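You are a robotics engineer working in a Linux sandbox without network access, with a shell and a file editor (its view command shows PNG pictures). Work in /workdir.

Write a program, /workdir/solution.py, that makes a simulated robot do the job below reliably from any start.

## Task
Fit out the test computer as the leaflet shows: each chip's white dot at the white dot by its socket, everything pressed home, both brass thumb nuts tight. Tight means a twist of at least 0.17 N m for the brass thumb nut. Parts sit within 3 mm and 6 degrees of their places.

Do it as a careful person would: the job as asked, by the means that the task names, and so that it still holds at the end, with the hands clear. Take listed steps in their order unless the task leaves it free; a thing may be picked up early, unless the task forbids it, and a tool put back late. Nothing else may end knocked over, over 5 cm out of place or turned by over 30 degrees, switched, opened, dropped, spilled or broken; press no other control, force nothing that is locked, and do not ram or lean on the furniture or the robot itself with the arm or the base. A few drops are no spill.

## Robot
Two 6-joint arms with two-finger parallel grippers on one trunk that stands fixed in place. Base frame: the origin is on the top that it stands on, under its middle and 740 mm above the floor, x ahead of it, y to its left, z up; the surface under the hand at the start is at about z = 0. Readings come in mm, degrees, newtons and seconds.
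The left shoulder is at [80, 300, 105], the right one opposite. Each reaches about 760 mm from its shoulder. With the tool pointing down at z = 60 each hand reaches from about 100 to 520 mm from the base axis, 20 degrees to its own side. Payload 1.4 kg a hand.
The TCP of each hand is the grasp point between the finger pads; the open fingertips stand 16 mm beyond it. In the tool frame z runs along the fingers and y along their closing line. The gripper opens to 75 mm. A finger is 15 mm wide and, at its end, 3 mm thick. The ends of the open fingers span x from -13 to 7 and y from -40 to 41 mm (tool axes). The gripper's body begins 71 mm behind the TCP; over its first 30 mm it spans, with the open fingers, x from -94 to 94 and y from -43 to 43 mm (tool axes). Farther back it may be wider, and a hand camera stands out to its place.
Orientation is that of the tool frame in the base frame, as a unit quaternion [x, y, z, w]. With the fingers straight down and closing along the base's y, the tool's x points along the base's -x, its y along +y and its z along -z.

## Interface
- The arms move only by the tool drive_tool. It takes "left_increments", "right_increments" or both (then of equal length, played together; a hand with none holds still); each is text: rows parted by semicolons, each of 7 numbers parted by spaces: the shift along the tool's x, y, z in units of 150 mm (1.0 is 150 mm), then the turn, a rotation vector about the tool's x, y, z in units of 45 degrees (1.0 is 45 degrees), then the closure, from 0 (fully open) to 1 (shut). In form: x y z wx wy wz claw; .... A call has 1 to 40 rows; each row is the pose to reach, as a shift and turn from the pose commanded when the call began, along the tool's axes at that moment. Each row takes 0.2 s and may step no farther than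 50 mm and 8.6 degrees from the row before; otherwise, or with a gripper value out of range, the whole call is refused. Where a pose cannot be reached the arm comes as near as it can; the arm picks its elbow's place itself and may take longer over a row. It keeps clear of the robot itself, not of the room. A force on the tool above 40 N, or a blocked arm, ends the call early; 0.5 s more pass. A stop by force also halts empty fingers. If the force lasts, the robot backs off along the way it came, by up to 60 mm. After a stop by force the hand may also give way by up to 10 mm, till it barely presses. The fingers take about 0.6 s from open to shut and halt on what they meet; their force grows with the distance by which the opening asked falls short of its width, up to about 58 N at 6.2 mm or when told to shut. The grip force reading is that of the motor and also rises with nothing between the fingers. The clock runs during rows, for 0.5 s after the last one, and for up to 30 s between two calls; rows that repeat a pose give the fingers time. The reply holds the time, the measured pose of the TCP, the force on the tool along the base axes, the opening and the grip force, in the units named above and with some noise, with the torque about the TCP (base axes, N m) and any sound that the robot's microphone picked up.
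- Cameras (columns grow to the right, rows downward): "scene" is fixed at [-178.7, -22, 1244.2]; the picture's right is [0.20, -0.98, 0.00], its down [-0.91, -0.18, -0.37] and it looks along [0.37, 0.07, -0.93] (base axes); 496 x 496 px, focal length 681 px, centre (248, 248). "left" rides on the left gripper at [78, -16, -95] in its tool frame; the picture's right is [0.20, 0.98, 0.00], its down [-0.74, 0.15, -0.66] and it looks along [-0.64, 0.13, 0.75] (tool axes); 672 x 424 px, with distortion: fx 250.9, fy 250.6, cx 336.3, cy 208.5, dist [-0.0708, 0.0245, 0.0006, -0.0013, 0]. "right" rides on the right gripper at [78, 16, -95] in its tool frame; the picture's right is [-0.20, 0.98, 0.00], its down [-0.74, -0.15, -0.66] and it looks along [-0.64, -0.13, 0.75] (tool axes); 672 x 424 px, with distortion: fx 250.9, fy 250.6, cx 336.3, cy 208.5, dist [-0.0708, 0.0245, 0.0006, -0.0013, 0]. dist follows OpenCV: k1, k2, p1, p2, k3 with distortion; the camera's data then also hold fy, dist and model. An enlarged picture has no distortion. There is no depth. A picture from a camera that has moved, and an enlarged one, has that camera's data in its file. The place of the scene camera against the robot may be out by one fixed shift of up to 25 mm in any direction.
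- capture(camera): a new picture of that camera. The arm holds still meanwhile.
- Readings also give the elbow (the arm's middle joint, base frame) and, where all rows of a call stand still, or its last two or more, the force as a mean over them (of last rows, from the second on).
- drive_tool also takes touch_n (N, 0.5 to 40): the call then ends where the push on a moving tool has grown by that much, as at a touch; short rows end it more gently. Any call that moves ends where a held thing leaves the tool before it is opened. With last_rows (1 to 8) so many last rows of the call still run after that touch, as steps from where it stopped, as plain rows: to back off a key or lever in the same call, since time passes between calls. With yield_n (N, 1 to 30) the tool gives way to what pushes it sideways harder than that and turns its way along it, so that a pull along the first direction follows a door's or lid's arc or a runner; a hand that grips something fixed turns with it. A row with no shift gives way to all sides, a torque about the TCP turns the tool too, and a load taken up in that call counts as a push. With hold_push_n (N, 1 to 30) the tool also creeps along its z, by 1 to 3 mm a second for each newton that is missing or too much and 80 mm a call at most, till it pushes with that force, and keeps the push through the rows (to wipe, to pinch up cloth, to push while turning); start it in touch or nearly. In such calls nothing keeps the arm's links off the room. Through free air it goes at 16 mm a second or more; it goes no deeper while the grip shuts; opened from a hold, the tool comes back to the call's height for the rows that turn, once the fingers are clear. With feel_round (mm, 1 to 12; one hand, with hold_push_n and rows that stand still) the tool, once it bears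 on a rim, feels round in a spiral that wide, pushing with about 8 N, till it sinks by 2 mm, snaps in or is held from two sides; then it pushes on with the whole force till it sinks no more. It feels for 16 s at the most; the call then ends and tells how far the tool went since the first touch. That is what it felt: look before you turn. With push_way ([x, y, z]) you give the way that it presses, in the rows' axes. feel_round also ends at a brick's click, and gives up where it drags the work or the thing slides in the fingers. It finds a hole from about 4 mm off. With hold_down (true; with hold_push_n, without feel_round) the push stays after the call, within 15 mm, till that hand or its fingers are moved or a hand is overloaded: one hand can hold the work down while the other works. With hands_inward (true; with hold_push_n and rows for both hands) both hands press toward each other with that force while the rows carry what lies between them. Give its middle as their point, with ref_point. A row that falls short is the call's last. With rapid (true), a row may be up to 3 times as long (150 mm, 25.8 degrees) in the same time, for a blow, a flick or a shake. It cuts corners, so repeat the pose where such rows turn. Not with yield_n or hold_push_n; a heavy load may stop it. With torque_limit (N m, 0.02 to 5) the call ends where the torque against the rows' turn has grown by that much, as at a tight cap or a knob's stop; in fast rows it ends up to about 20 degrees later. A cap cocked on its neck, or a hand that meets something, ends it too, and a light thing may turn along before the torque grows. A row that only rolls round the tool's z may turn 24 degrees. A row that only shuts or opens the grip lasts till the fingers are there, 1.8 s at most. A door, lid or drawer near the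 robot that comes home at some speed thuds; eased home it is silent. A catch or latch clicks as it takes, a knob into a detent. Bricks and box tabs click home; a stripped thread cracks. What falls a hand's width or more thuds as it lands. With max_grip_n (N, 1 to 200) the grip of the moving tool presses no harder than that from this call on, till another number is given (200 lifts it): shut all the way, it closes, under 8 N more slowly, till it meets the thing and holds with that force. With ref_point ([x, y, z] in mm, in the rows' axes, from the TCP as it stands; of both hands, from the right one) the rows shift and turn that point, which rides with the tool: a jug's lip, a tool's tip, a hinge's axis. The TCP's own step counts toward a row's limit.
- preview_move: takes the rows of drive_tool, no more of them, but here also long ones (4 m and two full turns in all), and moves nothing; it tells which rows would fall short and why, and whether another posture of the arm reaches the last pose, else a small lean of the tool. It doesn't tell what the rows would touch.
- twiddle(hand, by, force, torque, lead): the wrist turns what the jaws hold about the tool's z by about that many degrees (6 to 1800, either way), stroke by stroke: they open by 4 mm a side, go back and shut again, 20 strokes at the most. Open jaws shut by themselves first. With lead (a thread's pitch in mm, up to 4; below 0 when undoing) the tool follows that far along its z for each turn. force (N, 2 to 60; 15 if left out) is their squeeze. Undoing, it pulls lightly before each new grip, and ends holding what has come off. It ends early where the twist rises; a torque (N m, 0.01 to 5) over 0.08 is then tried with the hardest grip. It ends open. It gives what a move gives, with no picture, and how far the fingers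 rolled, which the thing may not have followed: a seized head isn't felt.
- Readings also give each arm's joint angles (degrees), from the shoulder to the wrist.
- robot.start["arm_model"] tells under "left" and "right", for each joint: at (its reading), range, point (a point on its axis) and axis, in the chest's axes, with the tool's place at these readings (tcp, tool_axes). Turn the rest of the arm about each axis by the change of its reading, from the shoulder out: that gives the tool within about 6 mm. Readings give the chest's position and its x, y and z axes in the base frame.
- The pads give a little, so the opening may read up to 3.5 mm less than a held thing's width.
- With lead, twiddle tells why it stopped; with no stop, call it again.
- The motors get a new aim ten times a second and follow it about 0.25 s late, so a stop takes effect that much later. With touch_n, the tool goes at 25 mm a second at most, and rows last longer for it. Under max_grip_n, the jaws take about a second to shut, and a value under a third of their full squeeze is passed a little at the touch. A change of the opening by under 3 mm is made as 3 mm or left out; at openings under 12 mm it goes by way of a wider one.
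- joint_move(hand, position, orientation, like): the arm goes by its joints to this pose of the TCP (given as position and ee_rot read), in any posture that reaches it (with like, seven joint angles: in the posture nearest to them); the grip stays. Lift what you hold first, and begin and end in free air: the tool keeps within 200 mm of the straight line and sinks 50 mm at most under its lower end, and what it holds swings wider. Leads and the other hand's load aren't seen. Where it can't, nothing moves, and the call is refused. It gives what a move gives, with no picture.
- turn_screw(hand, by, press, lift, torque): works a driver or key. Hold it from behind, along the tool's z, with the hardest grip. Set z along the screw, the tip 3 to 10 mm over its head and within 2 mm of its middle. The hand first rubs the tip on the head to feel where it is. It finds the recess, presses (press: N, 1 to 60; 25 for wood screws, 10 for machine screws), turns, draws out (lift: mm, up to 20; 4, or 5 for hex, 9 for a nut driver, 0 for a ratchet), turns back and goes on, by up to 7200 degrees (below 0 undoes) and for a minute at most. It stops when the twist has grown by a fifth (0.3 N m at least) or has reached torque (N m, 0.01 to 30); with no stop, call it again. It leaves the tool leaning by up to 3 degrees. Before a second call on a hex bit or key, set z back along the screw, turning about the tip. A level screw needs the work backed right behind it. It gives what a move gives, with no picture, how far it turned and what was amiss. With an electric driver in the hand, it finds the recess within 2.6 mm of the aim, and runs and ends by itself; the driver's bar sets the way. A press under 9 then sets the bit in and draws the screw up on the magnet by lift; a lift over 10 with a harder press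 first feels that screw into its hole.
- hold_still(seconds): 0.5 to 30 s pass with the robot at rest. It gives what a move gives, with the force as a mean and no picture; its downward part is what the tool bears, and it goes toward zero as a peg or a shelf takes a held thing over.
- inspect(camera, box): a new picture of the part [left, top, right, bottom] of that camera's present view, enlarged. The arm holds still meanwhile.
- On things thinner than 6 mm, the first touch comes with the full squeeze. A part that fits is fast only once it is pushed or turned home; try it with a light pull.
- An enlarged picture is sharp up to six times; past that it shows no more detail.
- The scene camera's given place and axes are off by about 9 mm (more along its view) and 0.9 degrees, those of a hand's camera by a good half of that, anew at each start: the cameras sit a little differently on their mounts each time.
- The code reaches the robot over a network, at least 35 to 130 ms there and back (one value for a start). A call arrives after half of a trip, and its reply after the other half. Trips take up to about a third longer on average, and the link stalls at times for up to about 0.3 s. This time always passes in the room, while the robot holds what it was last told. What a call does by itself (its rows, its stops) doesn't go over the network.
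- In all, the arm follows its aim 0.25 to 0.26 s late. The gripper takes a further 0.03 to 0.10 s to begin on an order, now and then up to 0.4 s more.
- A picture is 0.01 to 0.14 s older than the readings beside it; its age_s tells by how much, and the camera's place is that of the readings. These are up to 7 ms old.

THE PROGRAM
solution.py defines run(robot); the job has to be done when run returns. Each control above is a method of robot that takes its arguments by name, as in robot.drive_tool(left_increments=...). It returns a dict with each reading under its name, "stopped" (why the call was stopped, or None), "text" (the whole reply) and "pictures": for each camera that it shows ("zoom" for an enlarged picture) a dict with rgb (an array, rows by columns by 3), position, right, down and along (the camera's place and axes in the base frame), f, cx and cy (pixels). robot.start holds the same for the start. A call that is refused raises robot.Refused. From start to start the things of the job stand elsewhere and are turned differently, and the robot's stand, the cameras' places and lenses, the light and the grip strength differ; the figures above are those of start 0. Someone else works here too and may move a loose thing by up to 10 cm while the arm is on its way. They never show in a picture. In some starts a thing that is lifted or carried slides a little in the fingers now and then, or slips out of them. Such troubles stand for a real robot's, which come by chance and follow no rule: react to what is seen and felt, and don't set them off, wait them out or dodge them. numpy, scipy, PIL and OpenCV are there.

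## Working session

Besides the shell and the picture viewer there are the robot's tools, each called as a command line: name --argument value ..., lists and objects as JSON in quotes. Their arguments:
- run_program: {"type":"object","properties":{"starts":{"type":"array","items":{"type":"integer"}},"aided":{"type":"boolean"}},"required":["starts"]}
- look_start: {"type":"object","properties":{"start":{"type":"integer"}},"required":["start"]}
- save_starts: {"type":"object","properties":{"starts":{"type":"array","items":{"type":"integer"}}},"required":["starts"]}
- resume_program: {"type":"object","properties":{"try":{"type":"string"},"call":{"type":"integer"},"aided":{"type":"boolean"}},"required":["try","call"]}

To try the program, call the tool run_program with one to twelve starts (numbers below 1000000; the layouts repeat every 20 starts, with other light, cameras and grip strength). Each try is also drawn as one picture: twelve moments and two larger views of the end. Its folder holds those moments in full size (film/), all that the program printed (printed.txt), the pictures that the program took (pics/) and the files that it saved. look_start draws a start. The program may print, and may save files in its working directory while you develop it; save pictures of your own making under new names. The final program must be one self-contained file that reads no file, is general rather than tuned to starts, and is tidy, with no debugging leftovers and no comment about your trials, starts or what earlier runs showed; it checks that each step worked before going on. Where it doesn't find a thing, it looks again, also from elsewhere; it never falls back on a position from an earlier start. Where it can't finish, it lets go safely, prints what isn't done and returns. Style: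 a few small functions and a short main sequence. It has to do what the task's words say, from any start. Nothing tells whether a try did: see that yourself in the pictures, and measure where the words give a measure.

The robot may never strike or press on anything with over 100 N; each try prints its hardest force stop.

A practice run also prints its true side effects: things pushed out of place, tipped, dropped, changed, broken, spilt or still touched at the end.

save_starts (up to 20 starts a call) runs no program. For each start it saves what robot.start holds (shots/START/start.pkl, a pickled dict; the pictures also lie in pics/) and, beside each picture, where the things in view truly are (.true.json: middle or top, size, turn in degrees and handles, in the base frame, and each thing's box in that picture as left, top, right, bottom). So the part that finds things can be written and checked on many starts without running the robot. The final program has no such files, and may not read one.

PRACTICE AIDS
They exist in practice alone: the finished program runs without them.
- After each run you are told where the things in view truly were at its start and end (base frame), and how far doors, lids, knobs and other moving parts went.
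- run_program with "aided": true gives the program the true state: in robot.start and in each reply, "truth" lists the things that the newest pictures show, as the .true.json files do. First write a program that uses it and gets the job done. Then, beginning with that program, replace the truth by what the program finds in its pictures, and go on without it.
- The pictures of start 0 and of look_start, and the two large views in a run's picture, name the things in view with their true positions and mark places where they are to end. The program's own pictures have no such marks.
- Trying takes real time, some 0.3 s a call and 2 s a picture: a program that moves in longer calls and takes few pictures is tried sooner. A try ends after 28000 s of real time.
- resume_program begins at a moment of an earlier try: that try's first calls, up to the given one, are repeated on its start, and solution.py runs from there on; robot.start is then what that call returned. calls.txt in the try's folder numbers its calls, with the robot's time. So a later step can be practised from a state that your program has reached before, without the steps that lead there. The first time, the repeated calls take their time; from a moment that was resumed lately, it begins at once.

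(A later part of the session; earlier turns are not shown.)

View /workdir/v/a.png

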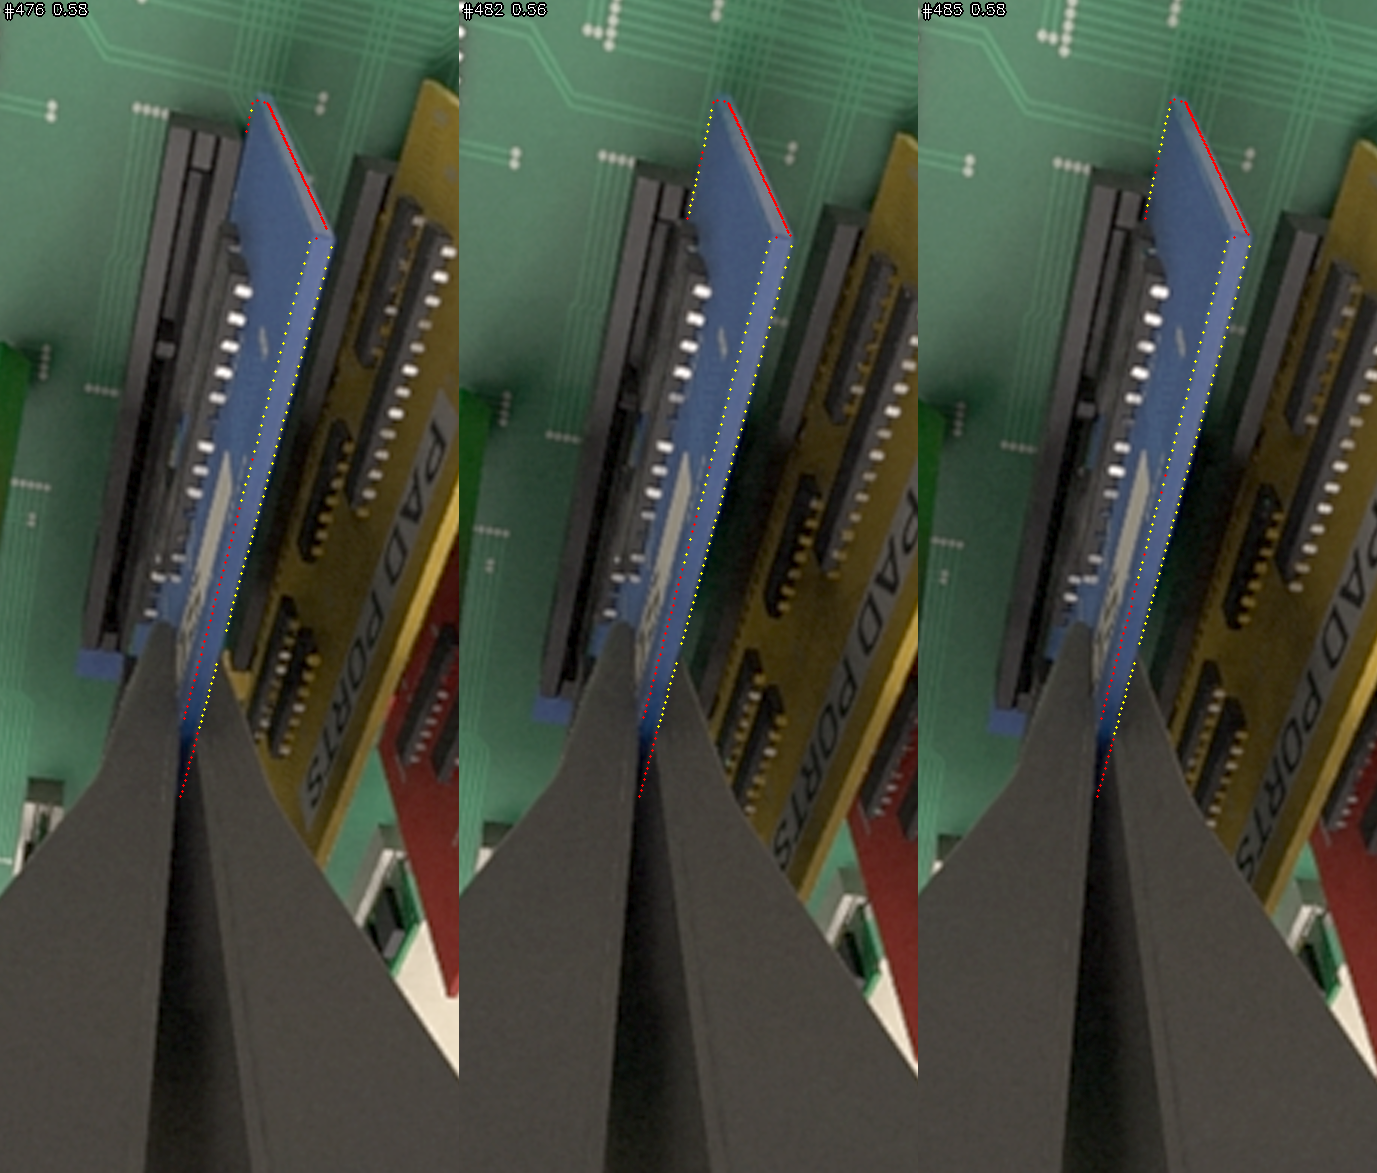

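```bash
cd /workdir && ls && wc -l src/*.py && cat src/h_handle.py
```

```text
BF.pkl
FY.pkl
__pycache__
ba.py
ba_board.py
ba_finger.py
boards.pkl
build.py
cal6.pkl
chk.py
core.py
cs.sh
dev.py
diag.py
e1.py
e2.py
e3.py
e4.py
e5.py
e6.py
e7.py
e8.py
e9.py
ed.py
f1.txt
f2.txt
feas.py
kin.py
lab.py
lg.py
mont.py
montage.py
o1.py
old
pics
res.sh
runs
s.sh
shots
solution.py
src
start0
summ.py
t1.py
t10.py
t11.py
t12.py
t13.py
t14.py
t15.py
t16.py
t17.py
t18.py
t19.py
t2.py
t20.py
t21.py
t22.py
t23.py
t24.py
t25.py
t26.py
t27.py
t28.py
t29.py
t3.py
t30.py
t31.py
t32.py
t33.py
t34.py
t35.py
t36.py
t37.py
t38.py
t39.py
t4.py
t40.py
t41.py
t42.py
t43.py
t44.py
t45.py
t46.py
t47.py
t48.py
t49.py
t5.py
t50.py
t51.py
t52.py
t53.py
t54.py
t55.py
t56.py
t57.py
t58.py
t59.py
t6.py
t60.py
t61.py
t62.py
t63.py
t64.py
t65.py
t66.py
t7.py
t70.py
t71.py
t72.py
t73.py
t74.py
t75.py
t76.py
t77.py
t78.py
t79.py
t8.py
t80.py
t81.py
t82.py
t83.py
t84.py
t9.py
truths.py
v
x_views.py
   118 src/a_geom.py
   145 src/b_models.py
   255 src/c_vision.py
   203 src/d_arm.py
   135 src/e_plan.py
   170 src/f_cell.py
   233 src/g_survey.py
   380 src/h_handle.py
   255 src/i_seat.py
   158 src/j_main.py
  2052 total


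# ---------------------------------------------------------------- picking and carrying

MOST_SWING = 60


def grip_at(x, y, bite, turn, tilt):
    """The tool's pose with its pads over this point and the lowest corner of the fingertips at this height."""
    tool = flat(0, 0, 0, turn) @ pose(turn=(0, 180 + tilt, 0))
    pad, tips = carry(tool, (1 - 4.5 * np.clip(tilt / 25, -1, 1), 0, 16)), carry(tool, [(7, 0, 16), (-5, 0, 16)])
    return flat(x - pad[0], y - pad[1], bite - tips[:, 2].min()) @ tool


@functools.cache
def grips(kind, by_ends):
    """Tool poses, in the part's frame, that take it from above by its sides or by its ends; and a cost for each."""
    tools, costs = [], []
    spots = [kind.middle] if by_ends else [(offset, kind.middle[1]) for offset in kind.offsets]
    tilts, bites = (0, -10, 10, -15, 15, -20, 20, 24, 27, -30, 30, -38, -46), (kind.bite, (kind.bite + kind.height) / 2)
    for turn, tilt, (x, y), bite in itertools.product((0, 180), tilts, spots, bites[:1] if kind is LYING_FUSE else bites):
        tools.append(grip_at(x, y, bite, turn + 90 * by_ends, tilt))
        costs.append(abs(tilt) / (5 if kind is LYING_FUSE else 10) + abs(x - spots[0][0]) / 8 + 6 * (bite > kind.bite))
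    return np.array(tools), np.array(costs)


def lean(in_fuse):
    """The angle from a fuse's axis to the tool's, about their closing line."""
    return np.degrees(np.arctan2(in_fuse[..., 0, 2], -in_fuse[..., 2, 2]))


def swung(in_fuse, angle):
    """The tool's pose in a fuse's frame once the fuse has been swung between the pads by this angle."""
    return FUSE_HEAD @ pose(turn=(0, angle, 0)) @ inv(FUSE_HEAD) @ in_fuse


def swingable(in_fuse):
    """Whether a grip has the head of a fuse well between the pads, so that it can be swung about it."""
    x, _, z = (inv(in_fuse) @ FUSE_HEAD)[:, :3, 3].T
    return (abs(x - 1) < 2.6) & (z < 14.8) & (abs(lean(in_fuse)) < 92)


def hurdle(arm, tools, relief, opening):
    """For each row of tool poses: a cost for nearing things or the arm's limits; infinite where one of them can't be taken,
    or the first one can't be come at from above."""
    joints = arm.inverse(tools)
    slack = arm.slack(joints).min(1)
    cost = np.where(slack > 2, 8 / np.maximum(slack, 2) + np.maximum(60 - joints[:, :, 2].min(1), 0) / 10, np.inf)
    for column in joints.transpose(1, 0, 2):
        rows = np.flatnonzero(np.isfinite(cost))
        if len(rows):
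            depth = intrusion(arm, column[rows], relief, opening)
            cost[rows] += np.where(depth > 3, np.inf, 2 * depth) + np.maximum(6 - elbow_room(arm, column[rows], opening) / 3, 0) ** 2
    rows = np.flatnonzero(np.isfinite(cost))
    if len(rows):
        cost[rows[intrusion(arm, above(arm, joints[rows, 0], 65), relief, opening, wide=True) > 2]] = np.inf
    return cost


@dataclass
class Move:
    """A part's pose, as turned to suit the grip, and the pose to which that arm can carry it; the tool's pose on each."""
    cost: float
    arm: Arm
    part: Part
    width: float
    start: np.ndarray
    grip: np.ndarray
    goal: np.ndarray
    hold: np.ndarray
    direct: bool = False


def descent(arm, tools):
    return np.stack([lifted(arm, tools, height) for height in (0, 12, 24)], -3)


def takings(arm, relief, part, skew):
    """Tool poses that take a part with the pads at this skew to its sides, its width between them, and the cost of each
    with the part either way round. The pads turn it till its sides or its ends lie against them."""
    by_ends, middle = skew > 45, flat(*part.kind.middle)
    takes = middle @ flat(0, 0, 0, skew - 90 * by_ends) @ inv(middle) @ grips(part.kind, by_ends)[0]
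    width = abs(flat(0, 0, 0, skew)[:2, 1]) @ (part.kind.length, part.kind.width)
    costs = np.array([hurdle(arm, descent(arm, part.pose @ flat(0, 0, 0, turn) @ takes), relief, width + 10) for turn in part.kind.turns])
    return takes, width, costs + (3 * by_ends + abs(skew - 90 * by_ends) / 5 if width < OPENING - 15 else np.inf)


def wipe(cell, arm, relief, in_fuse, angle):
    """Where a held fuse can be swung by this angle, or by as much of it as will go at once: the cost,
    the pose of the fuse against a post, its way from there, and the tool's pose on it."""
    angle = np.clip(angle, -MOST_SWING, MOST_SWING)
    side, reach, hold = np.sign(angle), FUSE_HEAD[2, 3] * abs(np.sin(np.radians(angle))), swung(in_fuse, angle)
    way = np.array([flat(side * away, 0, height) for away, height in ((reach + 8, -12), (reach + 4, -21), (0, 0), (12, 10))])
    walls = np.array([cell.board.pose @ flat(*post, 56, yaw) @ flat(side * 6.9, 0) for post in POSTS for yaw in range(30, 360, 60)])
    costs = hurdle(arm, walls[:, None] @ way @ hold, relief, FUSE.width)
    return costs.min(), walls[costs.argmin()], way, hold


def awkward(cell, part):
    """A cost for taking a part where that has failed before, or a fuse that lies aslant."""
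    return 8 * sum(norm(miss - part.pose[:3, 3]) < 12 for miss in cell.misses) + 15 * (part.kind is LYING_FUSE and part.pose[2, 2] < 0.98)


def plan(cell, arm, relief, part, goal, kind=None, skew=0):
    """The best way for this arm to carry a part to a goal: a seat for that kind, else a place on the table."""
    (takes, width, taking), (puts, costs) = takings(arm, relief, part, skew), grips(part.kind, skew > 45)
    way = [flat(0, 0, height) for height in ((0, kind.depth + 3, kind.depth + 14) if kind else (0, 12, 24))]
    way += [flat(0, 0, kind.depth, -turn) for turn in (50, 100) if kind is NUT]
    way += [pose(turn=(0, tilt, 0)) for tilt in (-5, 5) if kind is FUSE and not skew]
    if kind is FUSE and part.kind is LYING_FUSE:
        rows, tilts = np.transpose(list(itertools.product(np.flatnonzero(swingable(inv(LIE) @ takes)), range(-30, 31, 10))))
        takes, taking, swings = takes[rows], taking[:, rows], lean(inv(LIE) @ takes[rows]) - tilts
        puts = np.array([swung(inv(LIE) @ take, swing) for take, swing in zip(takes, swings)])
        costs = np.where(abs(swings) < 110, costs[rows] + abs(swings) / 40 + abs(tilts) / 8, np.inf)
    goals = [goal @ flat(0, 0, 0, turn) for turn in (kind or part.kind).turns]
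    putting = np.array([hurdle(arm, end @ np.array(way) @ puts[:, None], relief, width + 6) for end in goals])
    total = costs + taking.min(0) + 2 * putting.min(0) + awkward(cell, part) + 3 * cell.setbacks * cell.chance.random(len(costs))
    for row in np.argsort(total)[:np.isfinite(total).sum()] if kind is FUSE and part.kind is LYING_FUSE else ():
        if row == total.argmin():
            total[row] += wipe(cell, arm, relief, inv(LIE) @ takes[row], swings[row])[0] / 4
    best = total.argmin()
    start = part.pose @ flat(0, 0, 0, part.kind.turns[taking[:, best].argmin()])
    return Move(total[best], arm, part, width, start, takes[best], goals[putting[:, best].argmin()], puts[best], kind is not None)


def cheapest(moves):
    return min(moves, key=lambda move: move.cost)


def free_places(cell, *arms):
    """Places on the table with room round them, those that suit these arms best first."""
    points = carry(cell.board.pose, AREA)
    points = points[(cell.relief().intrusion(points[:, None], 3) < MARGINS[3] + 1) & (points[:, 0] > 100)]
    stretch = np.max([abs(abs(points[:, 0] + 1j * points[:, 1] - arm.foot) - 340) for arm in arms], 0)
    return points[np.argsort(stretch)]


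def resting_on(tool, point):
    """The tool's pose, shifted so that its shut fingertips rest on this point."""
    tips = carry(tool, list(itertools.product((7, -5), (-2.6, 2.6), (16,))))
    return pose(point - tips[tips[:, 2] < tips[:, 2].min() + 1].mean(0)) @ tool


def drags(cell, relief, part):
    """Moves that draw a loose part into the open under the shut fingertips, in a way that does not tip it."""
    kind, body, moves = part.kind, carry(part.pose, part.kind.skin), []
    top = carry(part.pose, (*kind.middle, kind.height - 0.5))
    tilts = np.array(list(itertools.product(range(0, 360, 15), (-20, 0, 20), (-38, -20, 0, 15, 30))))
    tools = np.array([resting_on(flat(0, 0, 0, yaw) @ pose(turn=(bank, 0, 0)) @ pose(turn=(0, 180 + tilt, 0)), top) for yaw, bank, tilt in tilts])
    starts = [hurdle(arm, descent(arm, tools), relief, 0) + abs(tilts[:, 1:]).sum(1) / 15 for arm in cell.arms]
    for bearing, length in itertools.product(range(0, 360, 20), (35, 70)):
        shift = flat(0, 0, 0, bearing)[:3, 0] * length
        rubs = relief.intrusion(body + np.linspace(0, shift, 15)[:, None] + (0, 0, 1), 0)
        if rubs.max() > rubs[0] or any(2.2 * kind.height * abs(shift @ part.pose[:3, :2]) / length > (kind.length, kind.width)):
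            continue
        goal = flat(*(part.pose[:2, 3] + shift[:2]), 0, heading(part.pose[:, 0]))
        after = min(takings(arm, relief, Part(kind, goal), 0)[2].min() for arm in cell.arms) + relief.intrusion(carry(goal, kind.skin), 2) / 4
        for arm, start in zip(cell.arms, starts):
            rows = np.argsort(start)[:30]
            costs = start[rows] + hurdle(arm, np.array([pose(shift * k / 3) for k in (1, 2, 3)]) @ tools[rows, None], relief, 0) / 2
            grip = inv(part.pose) @ tools[rows[costs.argmin()]]
            moves.append(Move(3 + costs.min() + min(after, 16) / 2, arm, part, 0, part.pose, grip, pose(shift) @ part.pose, grip))
    return moves


def relays(cell, relief, part, kind, seat):
    """Moves that take a part to a place on the table from which it can get to its seat."""
    lifts = [(takings(arm, relief, part, skew)[2].min(), skew, arm)
             for arm in cell.arms for skew in ((0,) if kind is NUT else (0, -15, 15, -28, 28, -38, 38, 90, 75, 105, 60, 120))]
    lifts.sort(key=lambda lift: lift[0])
    moves = drags(cell, relief, part) if part.holder is None and lifts[0][0] + awkward(cell, part) > 8 else []
    for cost, skew, first in lifts[:4]:
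        for second in cell.arms if np.isfinite(cost) else []:
            for place in free_places(cell, first, second)[:6]:
                options = [plan(cell, first, relief, part, flat(*place, yaw), None, skew) for yaw in range(0, 360 // len(part.kind.turns), 30)]
                for there in options:
                    if np.isfinite(there.cost):
                        there.cost += plan(cell, second, relief, Part(part.kind, there.goal), seat, kind).cost
                if np.isfinite(cheapest(options).cost):
                    return moves + options
    return moves


def choose(cell, kind, seat):
    """The move that brings a part of this kind to its seat, or else nearer to it."""
    parts = [part for part in cell.parts if fitted_as(part) is kind and not part.home]
    reliefs = {part: cell.relief(part) for part in [part for part in parts if within(part, Thing(kind.shape, seat), 2).any()] or parts}
    moves = [plan(cell, arm, relief, part, seat, kind, 90 * (part.kind is FUSE)) for arm in cell.arms for part, relief in reliefs.items()]
    if moves and cheapest(moves).cost > 14 and kind not in (MEMORY, *CARDS):
        moves += [move for part, relief in reliefs.items() for move in relays(cell, relief, part, kind, seat)]
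    if not moves:
        raise Trouble(f"no {kind.name} is in sight")
    if cheapest(moves).cost == np.inf:
        raise Lost(parts[cell.setbacks % len(parts)])
    return cheapest(moves)


def sight(cell, arm, anchor, points, doubt=(2, 2, 2, 0.6, 0.6, 0.6), least=0.45, needed=True):
    """Looks at these points and learns from the anchor, a thing that stands still, where the tool truly is.
    Where the look is not needed, the anchor is only taken for lost if it ought to show well and does not."""
    if arm.held:
        arm.held.pose = arm.tool @ arm.held.in_hand
        points = [*points, *corners_of(arm.held, 4)]
    picture = arm.look(points)
    body = [anchor] + [part for part in cell.parts if part.home and anchor is cell.board]
    others = arm.hand(picture) + cell.things(*body)
    found = fit(picture, body, others, doubt, flat(*np.mean(points, 0)), 8, 0.65 if anchor is cell.board else 0.85)
    if found.score > least:
        arm.drift, picture.pose = inv(found.motion) @ arm.drift, inv(found.motion) @ picture.pose
    elif needed or (found.score < 0.2 and len(visible_edges(picture, body, others).points) > 80):
        raise Lost(anchor)
    return picture


def support(cell, part):
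    """The holder or the board that a part rests in, else the part itself."""
    return part.holder or (cell.board if within(part, cell.board, 0).all() else part)


def see_part(cell, arm, part, first=False):
    """Looks at a part that is to be picked up, for the first time from nearby, or again with the fingers round it."""
    anchor, doubt = support(cell, part), 5 if first else 1
    if anchor is part:
        height = 0.6 if part.kind is LYING_FUSE and part.pose[2, 3] < 1 else 2
        return sight(cell, arm, part, corners_of(part, 2.5 * doubt), (doubt, doubt, height, 0.6, 0.6, doubt), 0.4, first)
    picture = sight(cell, arm, anchor, corners_of(part, 15 + 15 * doubt), (doubt, doubt, 2, 0.6, 0.6, doubt / 2), 0.45, first)
    if anchor.shape is RACK:
        part.pose = flat(*part.pose[:3, 3], heading(part.pose[:, 0]))    # held upright, it does not bind in its slot
        return
    play = PLAY[TRAY][1:] if anchor.shape is TRAY else (doubt / 2, 0.3, 1, 1, 2)
    found = fit(picture, [part], arm.hand(picture) + cell.things(part), (doubt, *play), tries=6)
    if found.score > 0.58:
        part.pose = found.motion @ part.pose
    elif first:
        raise Lost(part)


def between_pads(kind, in_hand):
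    """The pose in the hand once the pads have centred and squared the part."""
    axis, squared, centre = in_hand[:3, abs(in_hand[1, :2]).argmax()], np.eye(4), (*kind.middle, kind.bite)
    squared[:3, :3] = Rotation.align_vectors([(0, np.sign(axis[1]), 0)], [axis])[0].as_matrix() @ in_hand[:3, :3]
    squared[:3, 3] = carry(in_hand, centre) * (1, 0, 1) - carry(squared, centre)
    return squared


def see_held(cell, arm, picture):
    """The pose of the held part by this picture, allowing for a slide in the fingers."""
    part = arm.held
    part.pose = arm.tool @ part.in_hand
    others, pads = arm.hand(picture) + cell.things(part), arm.tool @ flat(0, 0, 12)
    firm = fit(picture, [part], others, (0.3, 0.7, 0.3, 1, 0.3, 1), pads, 4)
    if part.kind in (FUSE, MEMORY, *CARDS):
        slid = fit(picture, [part], others, (0.7, 0.4, 4, 2.5, 1, 1), flat(*pads[:3, 3], heading(pads[:, 1])), 10, 0.9)
    else:
        slid = fit(picture, [part], others, (2, 0.7, 2.5, 1, 5, 1), pads, 10, 0.9)
    if slid.score > firm.score + 0.15 and slid.count > 0.7 * firm.count:
        log("SLID", firm.score, slid.score)
        part.in_hand, firm = inv(arm.tool) @ slid.motion @ part.pose, slid
    part.pose = firm.motion @ part.pose


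def show_held(cell, arm, doubt=5):
    """Holds the part up to the other hand's camera, face on, to see with both cameras how it sits between the fingers."""
    part, viewer, mirror = arm.held, cell.other(arm), (np.sign(arm.foot.imag), 1, 1, 1, 1, 1)
    cell.travel(arm, SHOWING * mirror + cell.chance.uniform(-3, 3, 6))
    own = arm.look(corners_of(Thing(part.shape, arm.tool @ part.in_hand), 12))
    part.pose, fingers, pads = arm.tool @ part.in_hand, arm.fingers(arm.tool), arm.tool @ flat(0, 0, 12)
    picture = viewer.glance(WATCHING * mirror, np.r_[corners_of(part, 12), carry(arm.tool, [(-60, 0, -55), (20, 0, -55)])])
    others = [Thing(PALM_SHAPE, arm.tool)] + viewer.hand(picture) + cell.things(part)
    picture.pose = inv(fit(picture, [part] + fingers, others, (3, 3, 3, 0.7, 0.7, 0.7), pads, 10, 0.6).motion) @ picture.pose
    hand = fit(picture, fingers, [part] + others, (2, 0.1, 2, 0.1, 1, 0.1), pads, 10, 0.9)
    picture.pose = inv(hand.motion) @ picture.pose
    held = fit_views([(view, fingers + others) for view in (picture, own)], [part], (3, 0.3, 3, 0.5, doubt, 0.5), pads, 2 * doubt, 0.85)
    log("SHOWN", held.score, hand.score, gap(inv(pads) @ part.pose, inv(pads) @ held.motion @ part.pose))
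    log_views([(view, fingers + others) for view in (picture, own)], part, held)
    if min(held.score, hand.score) > 0.4:
        part.in_hand = inv(arm.tool) @ held.motion @ part.pose


def approach(cell, move, opening):
    """Brings the hand by sight to just above its grip on the part. Tells the way up from there."""
    arm, part, grip = move.arm, move.part, move.grip
    part.pose = move.start
    cell.take_up(arm)
    arm.grip(opening)
    cell.travel(arm, above(arm, arm.inverse(part.pose @ grip), 60))
    see_part(cell, arm, part, first=True)
    arm.drift = cell.shift(support(cell, part), inv(arm.drift)) @ arm.drift
    way = descent(arm, part.pose @ grip)
    rise = (way[1] - way[0])[:3, 3] / 12
    arm.settle(way[1], tries=1)
    see_part(cell, arm, part)
    arm.settle(pose(5 * rise) @ part.pose @ grip, within=0.8)
    return rise


def drag(cell, move):
    arm, shift = move.arm, (move.goal - move.start)[:3, 3]
    rise = approach(cell, move, 0)
    tools = [pose(shift * share) @ move.part.pose @ move.grip for share in np.linspace(0, 1, 15)]
    arm.slide(-6 * rise, 2)
    arm.follow(tools, 4)
    log("dragged", gap(tools[-1], arm.tool), arm.force, truth(move.part.kind.name.split()[-1]))
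    back_off(arm, 40)
    look_for(cell, move.part, move.goal[:3, 3])


def stays(cell, arm, holder):
    """Whether a holder has stayed on the table as a part was lifted out of it."""
    picture, arm.held.pose = arm.look(corners_of(holder)), arm.tool @ arm.held.in_hand
    found = fit(picture, [holder], arm.hand(picture) + cell.things(holder), (2, 2, 2, 0.6, 0.6, 1), tries=4)
    return found.score > (0.35 if holder is cell.board else 0.5) and (found.motion @ holder.pose)[2, 3] < 8


def touch_down(cell, arm, part, grip, rise):
    """Lets the fingertips down onto the table, which tells their height, till they stand at their grip on the part."""
    for _ in range(3):
        arm.slide(-11 * rise, 2)
        height = arm.tip_height(arm.tool)
        if abs(height) > 4:
            raise Trouble(f"the fingers do not get round the {part.kind.name}")
        arm.drift = raised(arm.drift, -height)
        sight(cell, arm, part, corners_of(part, 4), (1.5, 1.5, 0.15, 0.3, 0.3, 1), 0.3, needed=False)
        log("touched", height, gap(np.eye(4), inv(arm.tool) @ part.pose @ grip), arm.force)
        if abs((inv(arm.tool) @ part.pose @ grip)[0, 3]) < (1.3 if part.kind is LYING_FUSE else 2.5):
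            return
        arm.slide(11 * rise)
        arm.settle(pose(5 * rise) @ part.pose @ grip, within=0.8)
    raise Trouble(f"the fingers can't be set beside the {part.kind.name}")


def pick(cell, move):
    arm, part, grip = move.arm, move.part, move.grip
    way, relief = descent(arm, move.start @ grip)[None], cell.relief(part)
    cell.misses.append(move.start[:3, 3])
    rise = approach(cell, move, move.width + next((play - 4 for play in (32, 24) if hurdle(arm, way, relief, move.width + play)[0] < 2), 10))
    if arm.tip_height(part.pose @ grip) < 1 and part.pose[2, 2] > 0.995:
        touch_down(cell, arm, part, grip, rise)
    else:
        arm.slide(-5.5 * rise, 2)
        see_part(cell, arm, part)
    if norm(gap(arm.tool, part.pose @ grip)[:3]) > 6:
        raise Trouble(f"the fingers do not get round the {part.kind.name}")
    arm.grip(0, 50)
    log("gripped", gap(between_pads(part.kind, inv(arm.tool) @ part.pose), inv(grip)), arm.width)
    if not 0.15 * move.width < arm.width < move.width + 3:
        raise Lost(part)
    cell.misses.pop()
    lift(cell, arm, part, rise)


def lift(cell, arm, part, rise):
    """Lifts the gripped part. Where its holder comes along, both are put back."""
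    arm.held, arm.held_width, holder = part, arm.width, part.holder
    part.arm, part.in_hand, part.holder, part.placed = arm, between_pads(part.kind, inv(arm.tool) @ part.pose), None, False
    arm.slide(26 * rise)
    if holder and not stays(cell, arm, holder):
        arm.slide(-28 * rise, 2)
        if holder is cell.board:
            arm.press(part.kind.push, part.in_hand[:3, 3])
        let_go(arm)
        part.holder, part.placed = holder, holder is cell.board
        raise Lost(holder)
    part.place = None


def let_go(arm):
    part, arm.held = arm.held, None
    part.pose = arm.tool @ part.in_hand
    arm.grip(arm.width + 12)


def put_down(cell, arm, place):
    part = arm.held
    cell.travel(arm, arm.inverse(raised(place, 14) @ inv(part.in_hand)))
    arm.settle(raised(place, 7) @ inv(part.in_hand), tries=1)
    arm.slide((0, 0, -12), 2)
    let_go(arm)
    part.pose = place
    back_off(arm, 40)
```

```bash
cd /workdir && cat src/i_seat.py src/j_main.py
```

```text
# ---------------------------------------------------------------- seating

NUDGES = [(0, 0), (0, 0), (0.9, 0), (-0.9, 0), (1.8, 0), (-1.8, 0), (0, 0.6), (0, -0.6)]


def see_board(cell, arm, seat):
    """An enlarged picture of a seat; where the board does not show well in it, a wider one."""
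    def around(span):
        return carry(seat, list(itertools.product((-span, span), (10 - span, span - 10), (0, PCB - seat[2, 3]))))

    with contextlib.suppress(Lost):
        return sight(cell, arm, cell.board, around(40))
    expected = arm.drift @ seat
    sight(cell, arm, cell.board, around(120), (12, 12, 3, 1, 1, 4))
    if norm(gap(expected, arm.drift @ seat) * (1, 1, 0, 0, 0, 3)) > 7:
        raise Lost(cell.board)
    return sight(cell, arm, cell.board, around(40), least=0.3)


def swing_fuse(cell, arm, angle):
    """Swings the held fuse between the pads: held lightly, it is wiped up along a post."""
    cost, wall, way, hold = wipe(cell, arm, cell.relief(), inv(arm.held.in_hand), angle)
    if cost == np.inf:
        raise Trouble("there is no room to stand the fuse up")
    cell.travel(arm, arm.inverse(wall @ way[0] @ hold))
    see_board(cell, arm, wall)
    arm.settle(wall @ way[1] @ hold, within=1)
    arm.grip(0, 3)
    side, reach, aways = np.sign(angle), abs(way[1, 0, 3]) - 4, []
    for push in range(6, 45, 3):
        arm.follow([wall @ flat(side * (reach - push), 0, min(push - 24, 8)) @ hold])
        aways.append(side * (inv(wall) @ arm.tool @ inv(hold))[0, 3])
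        log("wipe", push, (inv(wall) @ arm.tool @ inv(hold))[:3, 3], arm.force, arm.reply[arm.side + "_grasp_force"], arm.width, [t for t in truth("fuse") if t[1][0] > 30])
        if aways[-1] < 0.5 or sum(away < 2.5 for away in aways) > 2:
            break
    arm.grip(0, 50)
    arm.held.in_hand = inv(hold)
    arm.follow([wall @ way[3] @ hold])


def stand_up(cell, arm, seat, tilt):
    """Turns a fuse that was picked up lying till it can go into its seat, at best from fingers with this tilt."""
    part, way = arm.held, np.array([[raised(seat, height) for height in (0, 9, 20)]])
    part.kind, part.in_hand = FUSE, part.in_hand @ LIE
    for attempt in range(5):
        show_held(cell, arm, 25 if attempt else 5)
        angle = lean(inv(part.in_hand))
        log("stood", angle - tilt, tilt, [t for t in truth("fuse") if t[1][0] > 30])
        if abs(angle - tilt) < 6 + 2 * attempt or (abs(angle) < 33 and hurdle(arm, way @ inv(part.in_hand), cell.relief(), FUSE.width + 6) < 4):
            return
        swing_fuse(cell, arm, angle - tilt)
    raise Trouble("the fuse can't be stood up")


def hover(cell, arm, seat):
    if arm.held.kind not in (*CHIPS, SINK):
        show_held(cell, arm)
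    cell.travel(arm, arm.inverse(raised(seat, arm.held.kind.depth + 14) @ inv(arm.held.in_hand)))


def line_up(cell, arm, goal):
    """Brings the held part to this pose by sight."""
    part = arm.held
    for within in (0.7, 0.7, 0.8, 0.9, 1.1, 1.5, 2.5):
        see_held(cell, arm, see_board(cell, arm, goal))
        feet = corners_of(part)[::2]
        miss = carry(goal @ inv(part.pose), feet) - feet
        log("miss", gap(part.pose, goal), "in hand", gap(arm.tool @ part.in_hand, part.pose))
        if norm(miss * (1, 1, 0.25), axis=1).max() < within:
            return
        arm.settle(goal @ inv(part.pose) @ arm.tool, carry(inv(arm.tool), feet), 0.55, 4)
    raise Trouble(f"the {part.kind.name} can't be lined up")


def proud(part, seat):
    """How far the higher end of a part stands out of its seat."""
    ends = part.shape.bounds[0, :, :1] * (1, 0, 0)
    return carry(inv(seat) @ part.pose, ends)[:, 2].max()


def push_in(cell, arm, seat, force):
    """Lets the held part down and pushes. Tells whether it went in: it then sinks under the push, and is seen to be down."""
    part, kind = arm.held, arm.held.kind
    arm.slide((0, 0, -proud(part, seat) - 2), 2)
    landed = arm.tool[2, 3]
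    arm.press(force, part.in_hand[:3, 3])
    if kind.depth < 3:
        return True
    for more in (6, 10):
        if landed - arm.tool[2, 3] > 1.5:
            arm.press(kind.push + more, part.in_hand[:3, 3])
        sunk = landed - arm.tool[2, 3]
        see_held(cell, arm, see_board(cell, arm, seat))
        log("pushed", force, proud(part, seat), sunk, gap(seat, part.pose), arm.force)
        if proud(part, seat) < kind.home + 1.5 and (sunk > 0.45 * kind.depth or kind is BAR):
            return True
        if sunk < 2 or kind is BAR:
            break
    return False


def insert(cell, arm, seat):
    """Puts the held part into its seat. Where it lands on the rim, it is tried a little beside, and a little harder."""
    kind = arm.held.kind
    for attempt, nudge in enumerate(NUDGES):
        hover(cell, arm, seat)
        line_up(cell, arm, pose(arm.tool[:3, :2] @ nudge) @ raised(seat, kind.depth + 4.5))
        if push_in(cell, arm, seat, kind.push + 4 * (attempt > 0)):
            return
        arm.slide((0, 0, kind.depth + 8))
    raise Trouble(f"the {kind.name} does not go in")


def start_nut(cell, arm, seat):
    """Sets the held nut on its stud and gives it a first turn, till it stays there under a light pull."""
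    nut, yaws = arm.held, np.arange(0, -91, -7.5)
    for nudge in (0, 0, 1.5, -1.5, 3, -3):
        hover(cell, arm, seat)
        line_up(cell, arm, seat @ flat(nudge, 0, NUT.depth + 4.5))
        tools = np.array([seat @ flat(nudge, 0, NUT.depth - 1, yaw) @ inv(nut.pose) @ arm.tool for yaw in yaws])
        arm.slide((0, 0, NUT.depth - 1 - proud(nut, seat)), 2)
        arm.follow(tools, 4)
        log("turned", gap(tools[-1], arm.tool), arm.force, truth("nut"))
        arm.follow(raised(tools[-1:], 11))
        see_held(cell, arm, see_board(cell, arm, seat))
        log("pushed", -4, proud(nut, seat), gap(seat, nut.pose), truth("nut"))
        if proud(nut, seat) < NUT.depth + 1:
            arm.follow(tools[-1:])
            return
        arm.follow(raised(tools[::-1], 11))
    raise Trouble("the thumb nut does not take")


def press_top(cell, arm, part, seat, force):
    """Presses on the middle of a part with the shut fingertips."""
    top = np.array([0, 0, part.kind.height + 5])
    tool = resting_on(inv(part.in_hand), top)
    arm.grip(0, 30)
    if norm(gap(arm.tool, seat @ tool)[:3]) > 45:
        cell.travel(arm, arm.inverse(raised(seat @ tool, 20)))
        see_board(cell, arm, seat)
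    arm.settle(seat @ tool, tries=2)
    arm.slide((0, 0, -9), 2)
    arm.press(force, carry(inv(tool), top))
    arm.slide((0, 0, 30))


def seated_pose(views, part, seat):
    """The pose that suits these views of a part at its seat best, and its score."""
    near, far = (fit_views(views, [Thing(part.shape, seat)], doubt, seat, tries, 0.9)
                 for doubt, tries in (((0.3,) * 6, 2), ((1.2, 1.2, 2, 2, 2, 2.5), 12)))
    found = near if near.score + 0.04 > far.score else far
    return found.motion @ seat, found.score


def astray(part, seat):
    """How far a corner of a part is off its seat, sideways."""
    return norm((corners_of(part) - corners_of(Thing(part.shape, seat)))[:, :2], axis=1).max()


def is_home(cell, arm, part, seat):
    """Whether a part is home in its seat, as seen from two places together, and from more where that is in doubt."""
    views = []
    for count in range(1, 6):
        picture = see_board(cell, arm, seat)
        views.append((picture, arm.hand(picture) + cell.things(part)))
        if count > 1:
            part.pose, score = seated_pose(views, part, seat)
            log("seen at seat", score, proud(part, seat), astray(part, seat), gap(seat, part.pose))
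            home = max(proud(part, seat), astray(part, seat) - 1) < part.kind.home
            if score > (0.65 - 0.06 * count if home else 1.35 - 0.2 * count):
                part.pose = seat if home else part.pose
                return home
        cell.look_elsewhere(arm, carry(seat, (0, 0, part.kind.height / 2)), seat[:3, count % 2])
    raise Lost(part)


def press_home(cell, part, seat):
    """Presses a part that has a flat top once more, and sees that it is home. One that is not is left to be taken out again."""
    for force in (28, 32) if part.kind in (*CHIPS, SINK) else (0,):
        if force:
            press_top(cell, part.arm, part, seat, force)
        if is_home(cell, part.arm, part, seat):
            return
        if astray(part, seat) > 2:
            break
    part.placed = False
    raise Trouble(f"the {part.kind.name} is not home")


def tighten(arm, tools, idle):
    """Turns through these poses with the full grip, a little at a time. Tells whether the twist has risen enough."""
    arm.grip(0)
    twists = []
    for first in range(0, len(tools) - 2, 2):
        arm.follow(tools[first:first + 3], 1)
        twists.append(arm.twist - idle)
        log("tighten", first, twists[-1] > 0.24, idle, twists[-1], arm.width, arm.reply[arm.side + "_grasp_force"], gap(tools[first + 2], arm.tool), truth("nut"))
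        if arm.width < 0.8 * NUT.width:
            break
        if twists[-1] > 0.24 or sum(twist > 0.15 for twist in twists) > 2:
            return True
    return False


def strokes(cell, nut, seat):
    """The arm that turns a nut on its stud best, and the tool's poses on the seated nut through one clockwise stroke."""
    relief, options = cell.relief(nut), []
    for arm, tilt in itertools.product(cell.arms, (0, -12, 12, -24, 24)):
        tools = np.array([seat @ grip_at(0, 0, 4, yaw, tilt) for yaw in np.arange(0, -720, -7.5)])
        costs = hurdle(arm, np.stack([tools, raised(tools, 8)], 1), relief, NUT.width + 11)
        options += [(costs[first:first + size].mean() + 40 / size + abs(tilt) / 8, arm, tools[first:first + size])
                    for first in range(48) for size in (9, 13, 17, 21, 25, 29)]
    cost, arm, tools = min(options, key=lambda option: option[0])
    log("stroke", arm.side, len(tools), cost, turn_of(tools[0]))
    if cost == np.inf:
        raise Trouble("there is no room to turn the thumb nut")
    return arm, tools


def see_nut(cell, arm, nut, seat):
    """How far a nut has yet to go down its stud."""
    picture, nut.pose = see_board(cell, arm, seat), raised(seat, np.clip(proud(nut, seat), 0, NUT.depth - 1.5))
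    found = fit(picture, [nut], arm.hand(picture) + cell.things(nut), (0.3, 0.3, 1.5, 0.3, 0.3, 0.1), tries=6)
    if found.score < 0.25:
        raise Lost(nut)
    nut.pose = found.motion @ nut.pose
    log("seen at seat", found.score, proud(nut, seat), 0, gap(seat, nut.pose))
    return max(proud(nut, seat), 0)


def screw_on(cell, nut, seat):
    """Runs a nut that is on its stud down with light strokes, and tightens it till the twist has risen in two grips."""
    (arm, tools), heights, idle, tight = strokes(cell, nut, seat), [], [], 0
    cell.take_up(arm)
    arm.grip(NUT.width + 11)
    cell.travel(arm, arm.inverse(raised(tools[0], 22)))
    while tight < 2:
        if len(idle) * len(tools) > 550:
            raise Trouble("the thumb nut does not get tight")
        if idle:
            arm.follow(raised(tools[::-1], heights[-1]))
        heights.append(see_nut(cell, arm, nut, seat))
        arm.settle(raised(tools[0], heights[-1]), tries=2)
        if len(idle) < 2 or 0.7 < heights[-1] < heights[-4:][0] - 0.4:
            arm.grip(0, 15)
            arm.follow(raised(tools, heights[-1]), 1)
            log("ran", heights[-1], arm.width, arm.twist, truth("nut"))
        else:
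            tight += tighten(arm, raised(tools, heights[-1]), np.median(idle))
        idle.append(arm.twist)
        arm.grip(NUT.width + 11)
    arm.slide((0, 0, 25))


# ---------------------------------------------------------------- the job

def set_up(cell):
    score, cell.board.pose = find_board(cell.scene, [], (300, 100), 450, (10, 10, 0.3, 0.1, 0.1, 4))
    if score < 0.2:
        cell.scene = Picture(cell.robot.capture(camera="scene")["pictures"]["scene"])
        score, cell.board.pose = find_board(cell.scene, [], (300, 100), 450, (10, 10, 0.3, 0.1, 0.1, 4))
    if cell.board.pose is None:
        raise Trouble("the board is not in sight")
    for arm in cell.arms:
        cell.calibrate(arm)
    cell.take_up(cell.arms[0])
    survey(cell, lambda: not missing(cell), cell.board.pose[:3, 3])


def fetch(cell, kind, place):
    """Gets a part of this kind into the hand that can seat it, and gives it its place, as turned to suit the grip."""
    for _ in range(5):
        move = choose(cell, kind, cell.board.pose @ place)
        log("MOVE", kind.name, move.arm.side, move.direct, "grip" if move.width else "DRAG", move.cost, gap(np.eye(4), move.start), (move.goal - move.start)[:2, 3], "tilt", turn_of(flat(0, 0, 0, 90 - heading(move.grip[:, 1])) @ move.grip @ pose(turn=(0, 180, 0)))[1], move.grip[:3, 3])
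        turned = inv(cell.board.pose) @ move.goal
        (pick if move.width else drag)(cell, move)
        if move.direct:
            if move.part.kind is LYING_FUSE:
                stand_up(cell, move.arm, cell.board.pose @ turned, lean(move.hold))
            move.part.place = turned
            return
        if move.width:
            put_down(cell, move.arm, move.goal)
    raise Trouble(f"the {kind.name} can't be brought to its seat")


def bound_for(part, place):
    return part.place is not None and norm(gap(part.place, place)[:3]) < 1


def put_in(cell, kind, place):
    """Gets a part of this kind into its seat and lets it go. One that is in the hand for this seat is used."""
    if cell.active.held and not bound_for(cell.active.held, place):
        set_aside(cell, cell.active)
    if not cell.active.held:
        fetch(cell, kind, place)
    arm, part = cell.active, cell.active.held
    (start_nut if kind is NUT else insert)(cell, arm, cell.board.pose @ part.place)
    let_go(arm)
    part.holder, part.placed = cell.board, True
    arm.slide((0, 0, 25))
    return part


def go_back(cell, place):
    """Takes the hand back to a part that has been let go at this place, if there is one."""
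    for part in cell.parts:
        if part.placed and bound_for(part, place):
            seat = cell.board.pose @ part.place
            cell.take_up(part.arm)
            cell.travel(part.arm, part.arm.inverse(raised(seat, 30) @ inv(part.in_hand)))
            see_board(cell, part.arm, seat)
            return part


def needs_regrip(cell, place):
    """Whether there is little room at this place for a hand that holds a fuse by its sides, and none stands ready to be taken by its faces."""
    holds = np.array([grip_at(0, 0, FUSE.bite, turn, tilt) for turn in FUSE.turns for tilt in range(-30, 31, 5)])
    ways = np.array([raised(cell.board.pose @ place, height) for height in (0, 9, 20)]) @ holds[:, None]
    room = max((hurdle(arm, ways, cell.relief(), FUSE.width + 6) < 4).sum() for arm in cell.arms)
    log("room", room)
    return room < 5 and not any(part.kind is FUSE for part in cell.parts)


def fit_part(cell, kind, place):
    part = go_back(cell, place) or put_in(cell, kind, place)
    seat = cell.board.pose @ part.place
    (screw_on if kind is NUT else press_home)(cell, part, seat)
    part.home, arm = True, cell.active
    if norm(gap(seat, arm.drift @ seat)[:2]) > 5:
        arm.drift = cell.shift(cell.board, inv(arm.drift)) @ arm.drift
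    return part


def set_aside(cell, arm):
    """Puts the held part down on the table. One that can't stand there is forgotten."""
    part, relief = arm.held, cell.relief()
    tipped = [pose(turn=(0, tip, 0)) for tip in ((-90, 90, -45, 45, 0) if part.kind is FUSE else (0,))]
    places = np.array([flat(*place, yaw) @ raised(tip, -carry(tip, part.kind.skin)[:, 2].min())
                       for place in free_places(cell, arm)[:20] for yaw in range(0, 360, 30) for tip in tipped])
    costs = hurdle(arm, np.array([raised(places, height) for height in (0, 14)]).swapaxes(0, 1) @ inv(part.in_hand), relief, arm.width + 12)
    put_down(cell, arm, places[costs.argmin()])
    if part.kind in (FUSE, MEMORY, *CARDS):
        cell.parts.remove(part)


def find_board_again(cell, arm):
    for _ in range(6):
        cell.look_elsewhere(arm, cell.board.pose[:3, 3], (0, 0, 1), (300, 380))
        picture = arm.look(corners_of(cell.board, 120))
        score, place = find_board(picture, arm.hand(picture), cell.board.pose[:2, 3], 220, (4, 4, 2, 0.6, 0.6, 4))
        if score > 0.45:
            cell.shift(cell.board, place @ inv(cell.board.pose))
            return
    raise Trouble("the board is not in sight")


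def recover(cell, trouble):
    """Backs off, frees the hand unless it is worth another try, and looks for whatever is no longer where it was."""
    arm, gone = cell.active, getattr(trouble, "thing", None)
    around = arm.tool[:3, 3]
    if not arm.held:
        arm.grip(max(arm.width, 12) + 10)
    back_off(arm, 25)
    if gone is cell.board:
        return find_board_again(cell, arm)
    if arm.held and arm.held.kind in (MEMORY, *CARDS):
        return
    if arm.held:
        set_aside(cell, arm)
    look_for(cell, gone, around)


def do_step(cell, kind, place):
    trouble = None
    for cell.setbacks in range(7):
        try:
            if trouble:
                recover(cell, trouble)
            if place is FUSE_PLACES[0] and needs_regrip(cell, place):
                fit_part(cell, kind, FUSE_PLACES[1]).home = False
            return fit_part(cell, kind, place)
        except (Trouble, cell.robot.Refused) as caught:
            log("TROUBLE", repr(caught)[:80])
            trouble = caught
    raise Trouble(f"the {kind.name} can't be fitted ({trouble})")


def stand_back(cell):
    arm = cell.active
    with contextlib.suppress(Trouble, cell.robot.Refused):
        if arm.held:
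            set_aside(cell, arm)
    with contextlib.suppress(Trouble, cell.robot.Refused):
        arm.grip(max(arm.width, 30))
        cell.park(arm)


def run(robot):
    cell, left = Cell(robot), list(SEATS)
    try:
        set_up(cell)
        while left:
            do_step(cell, *left[0])
            left.pop(0)
        print("Done: every part is home and both thumb nuts are tight.")
    except (Trouble, robot.Refused) as trouble:
        print(f"Stopped: {trouble}. Not fitted: {', '.join(kind.name for kind, _ in left)}.")
    if cell.board.pose is not None:
        stand_back(cell)
```

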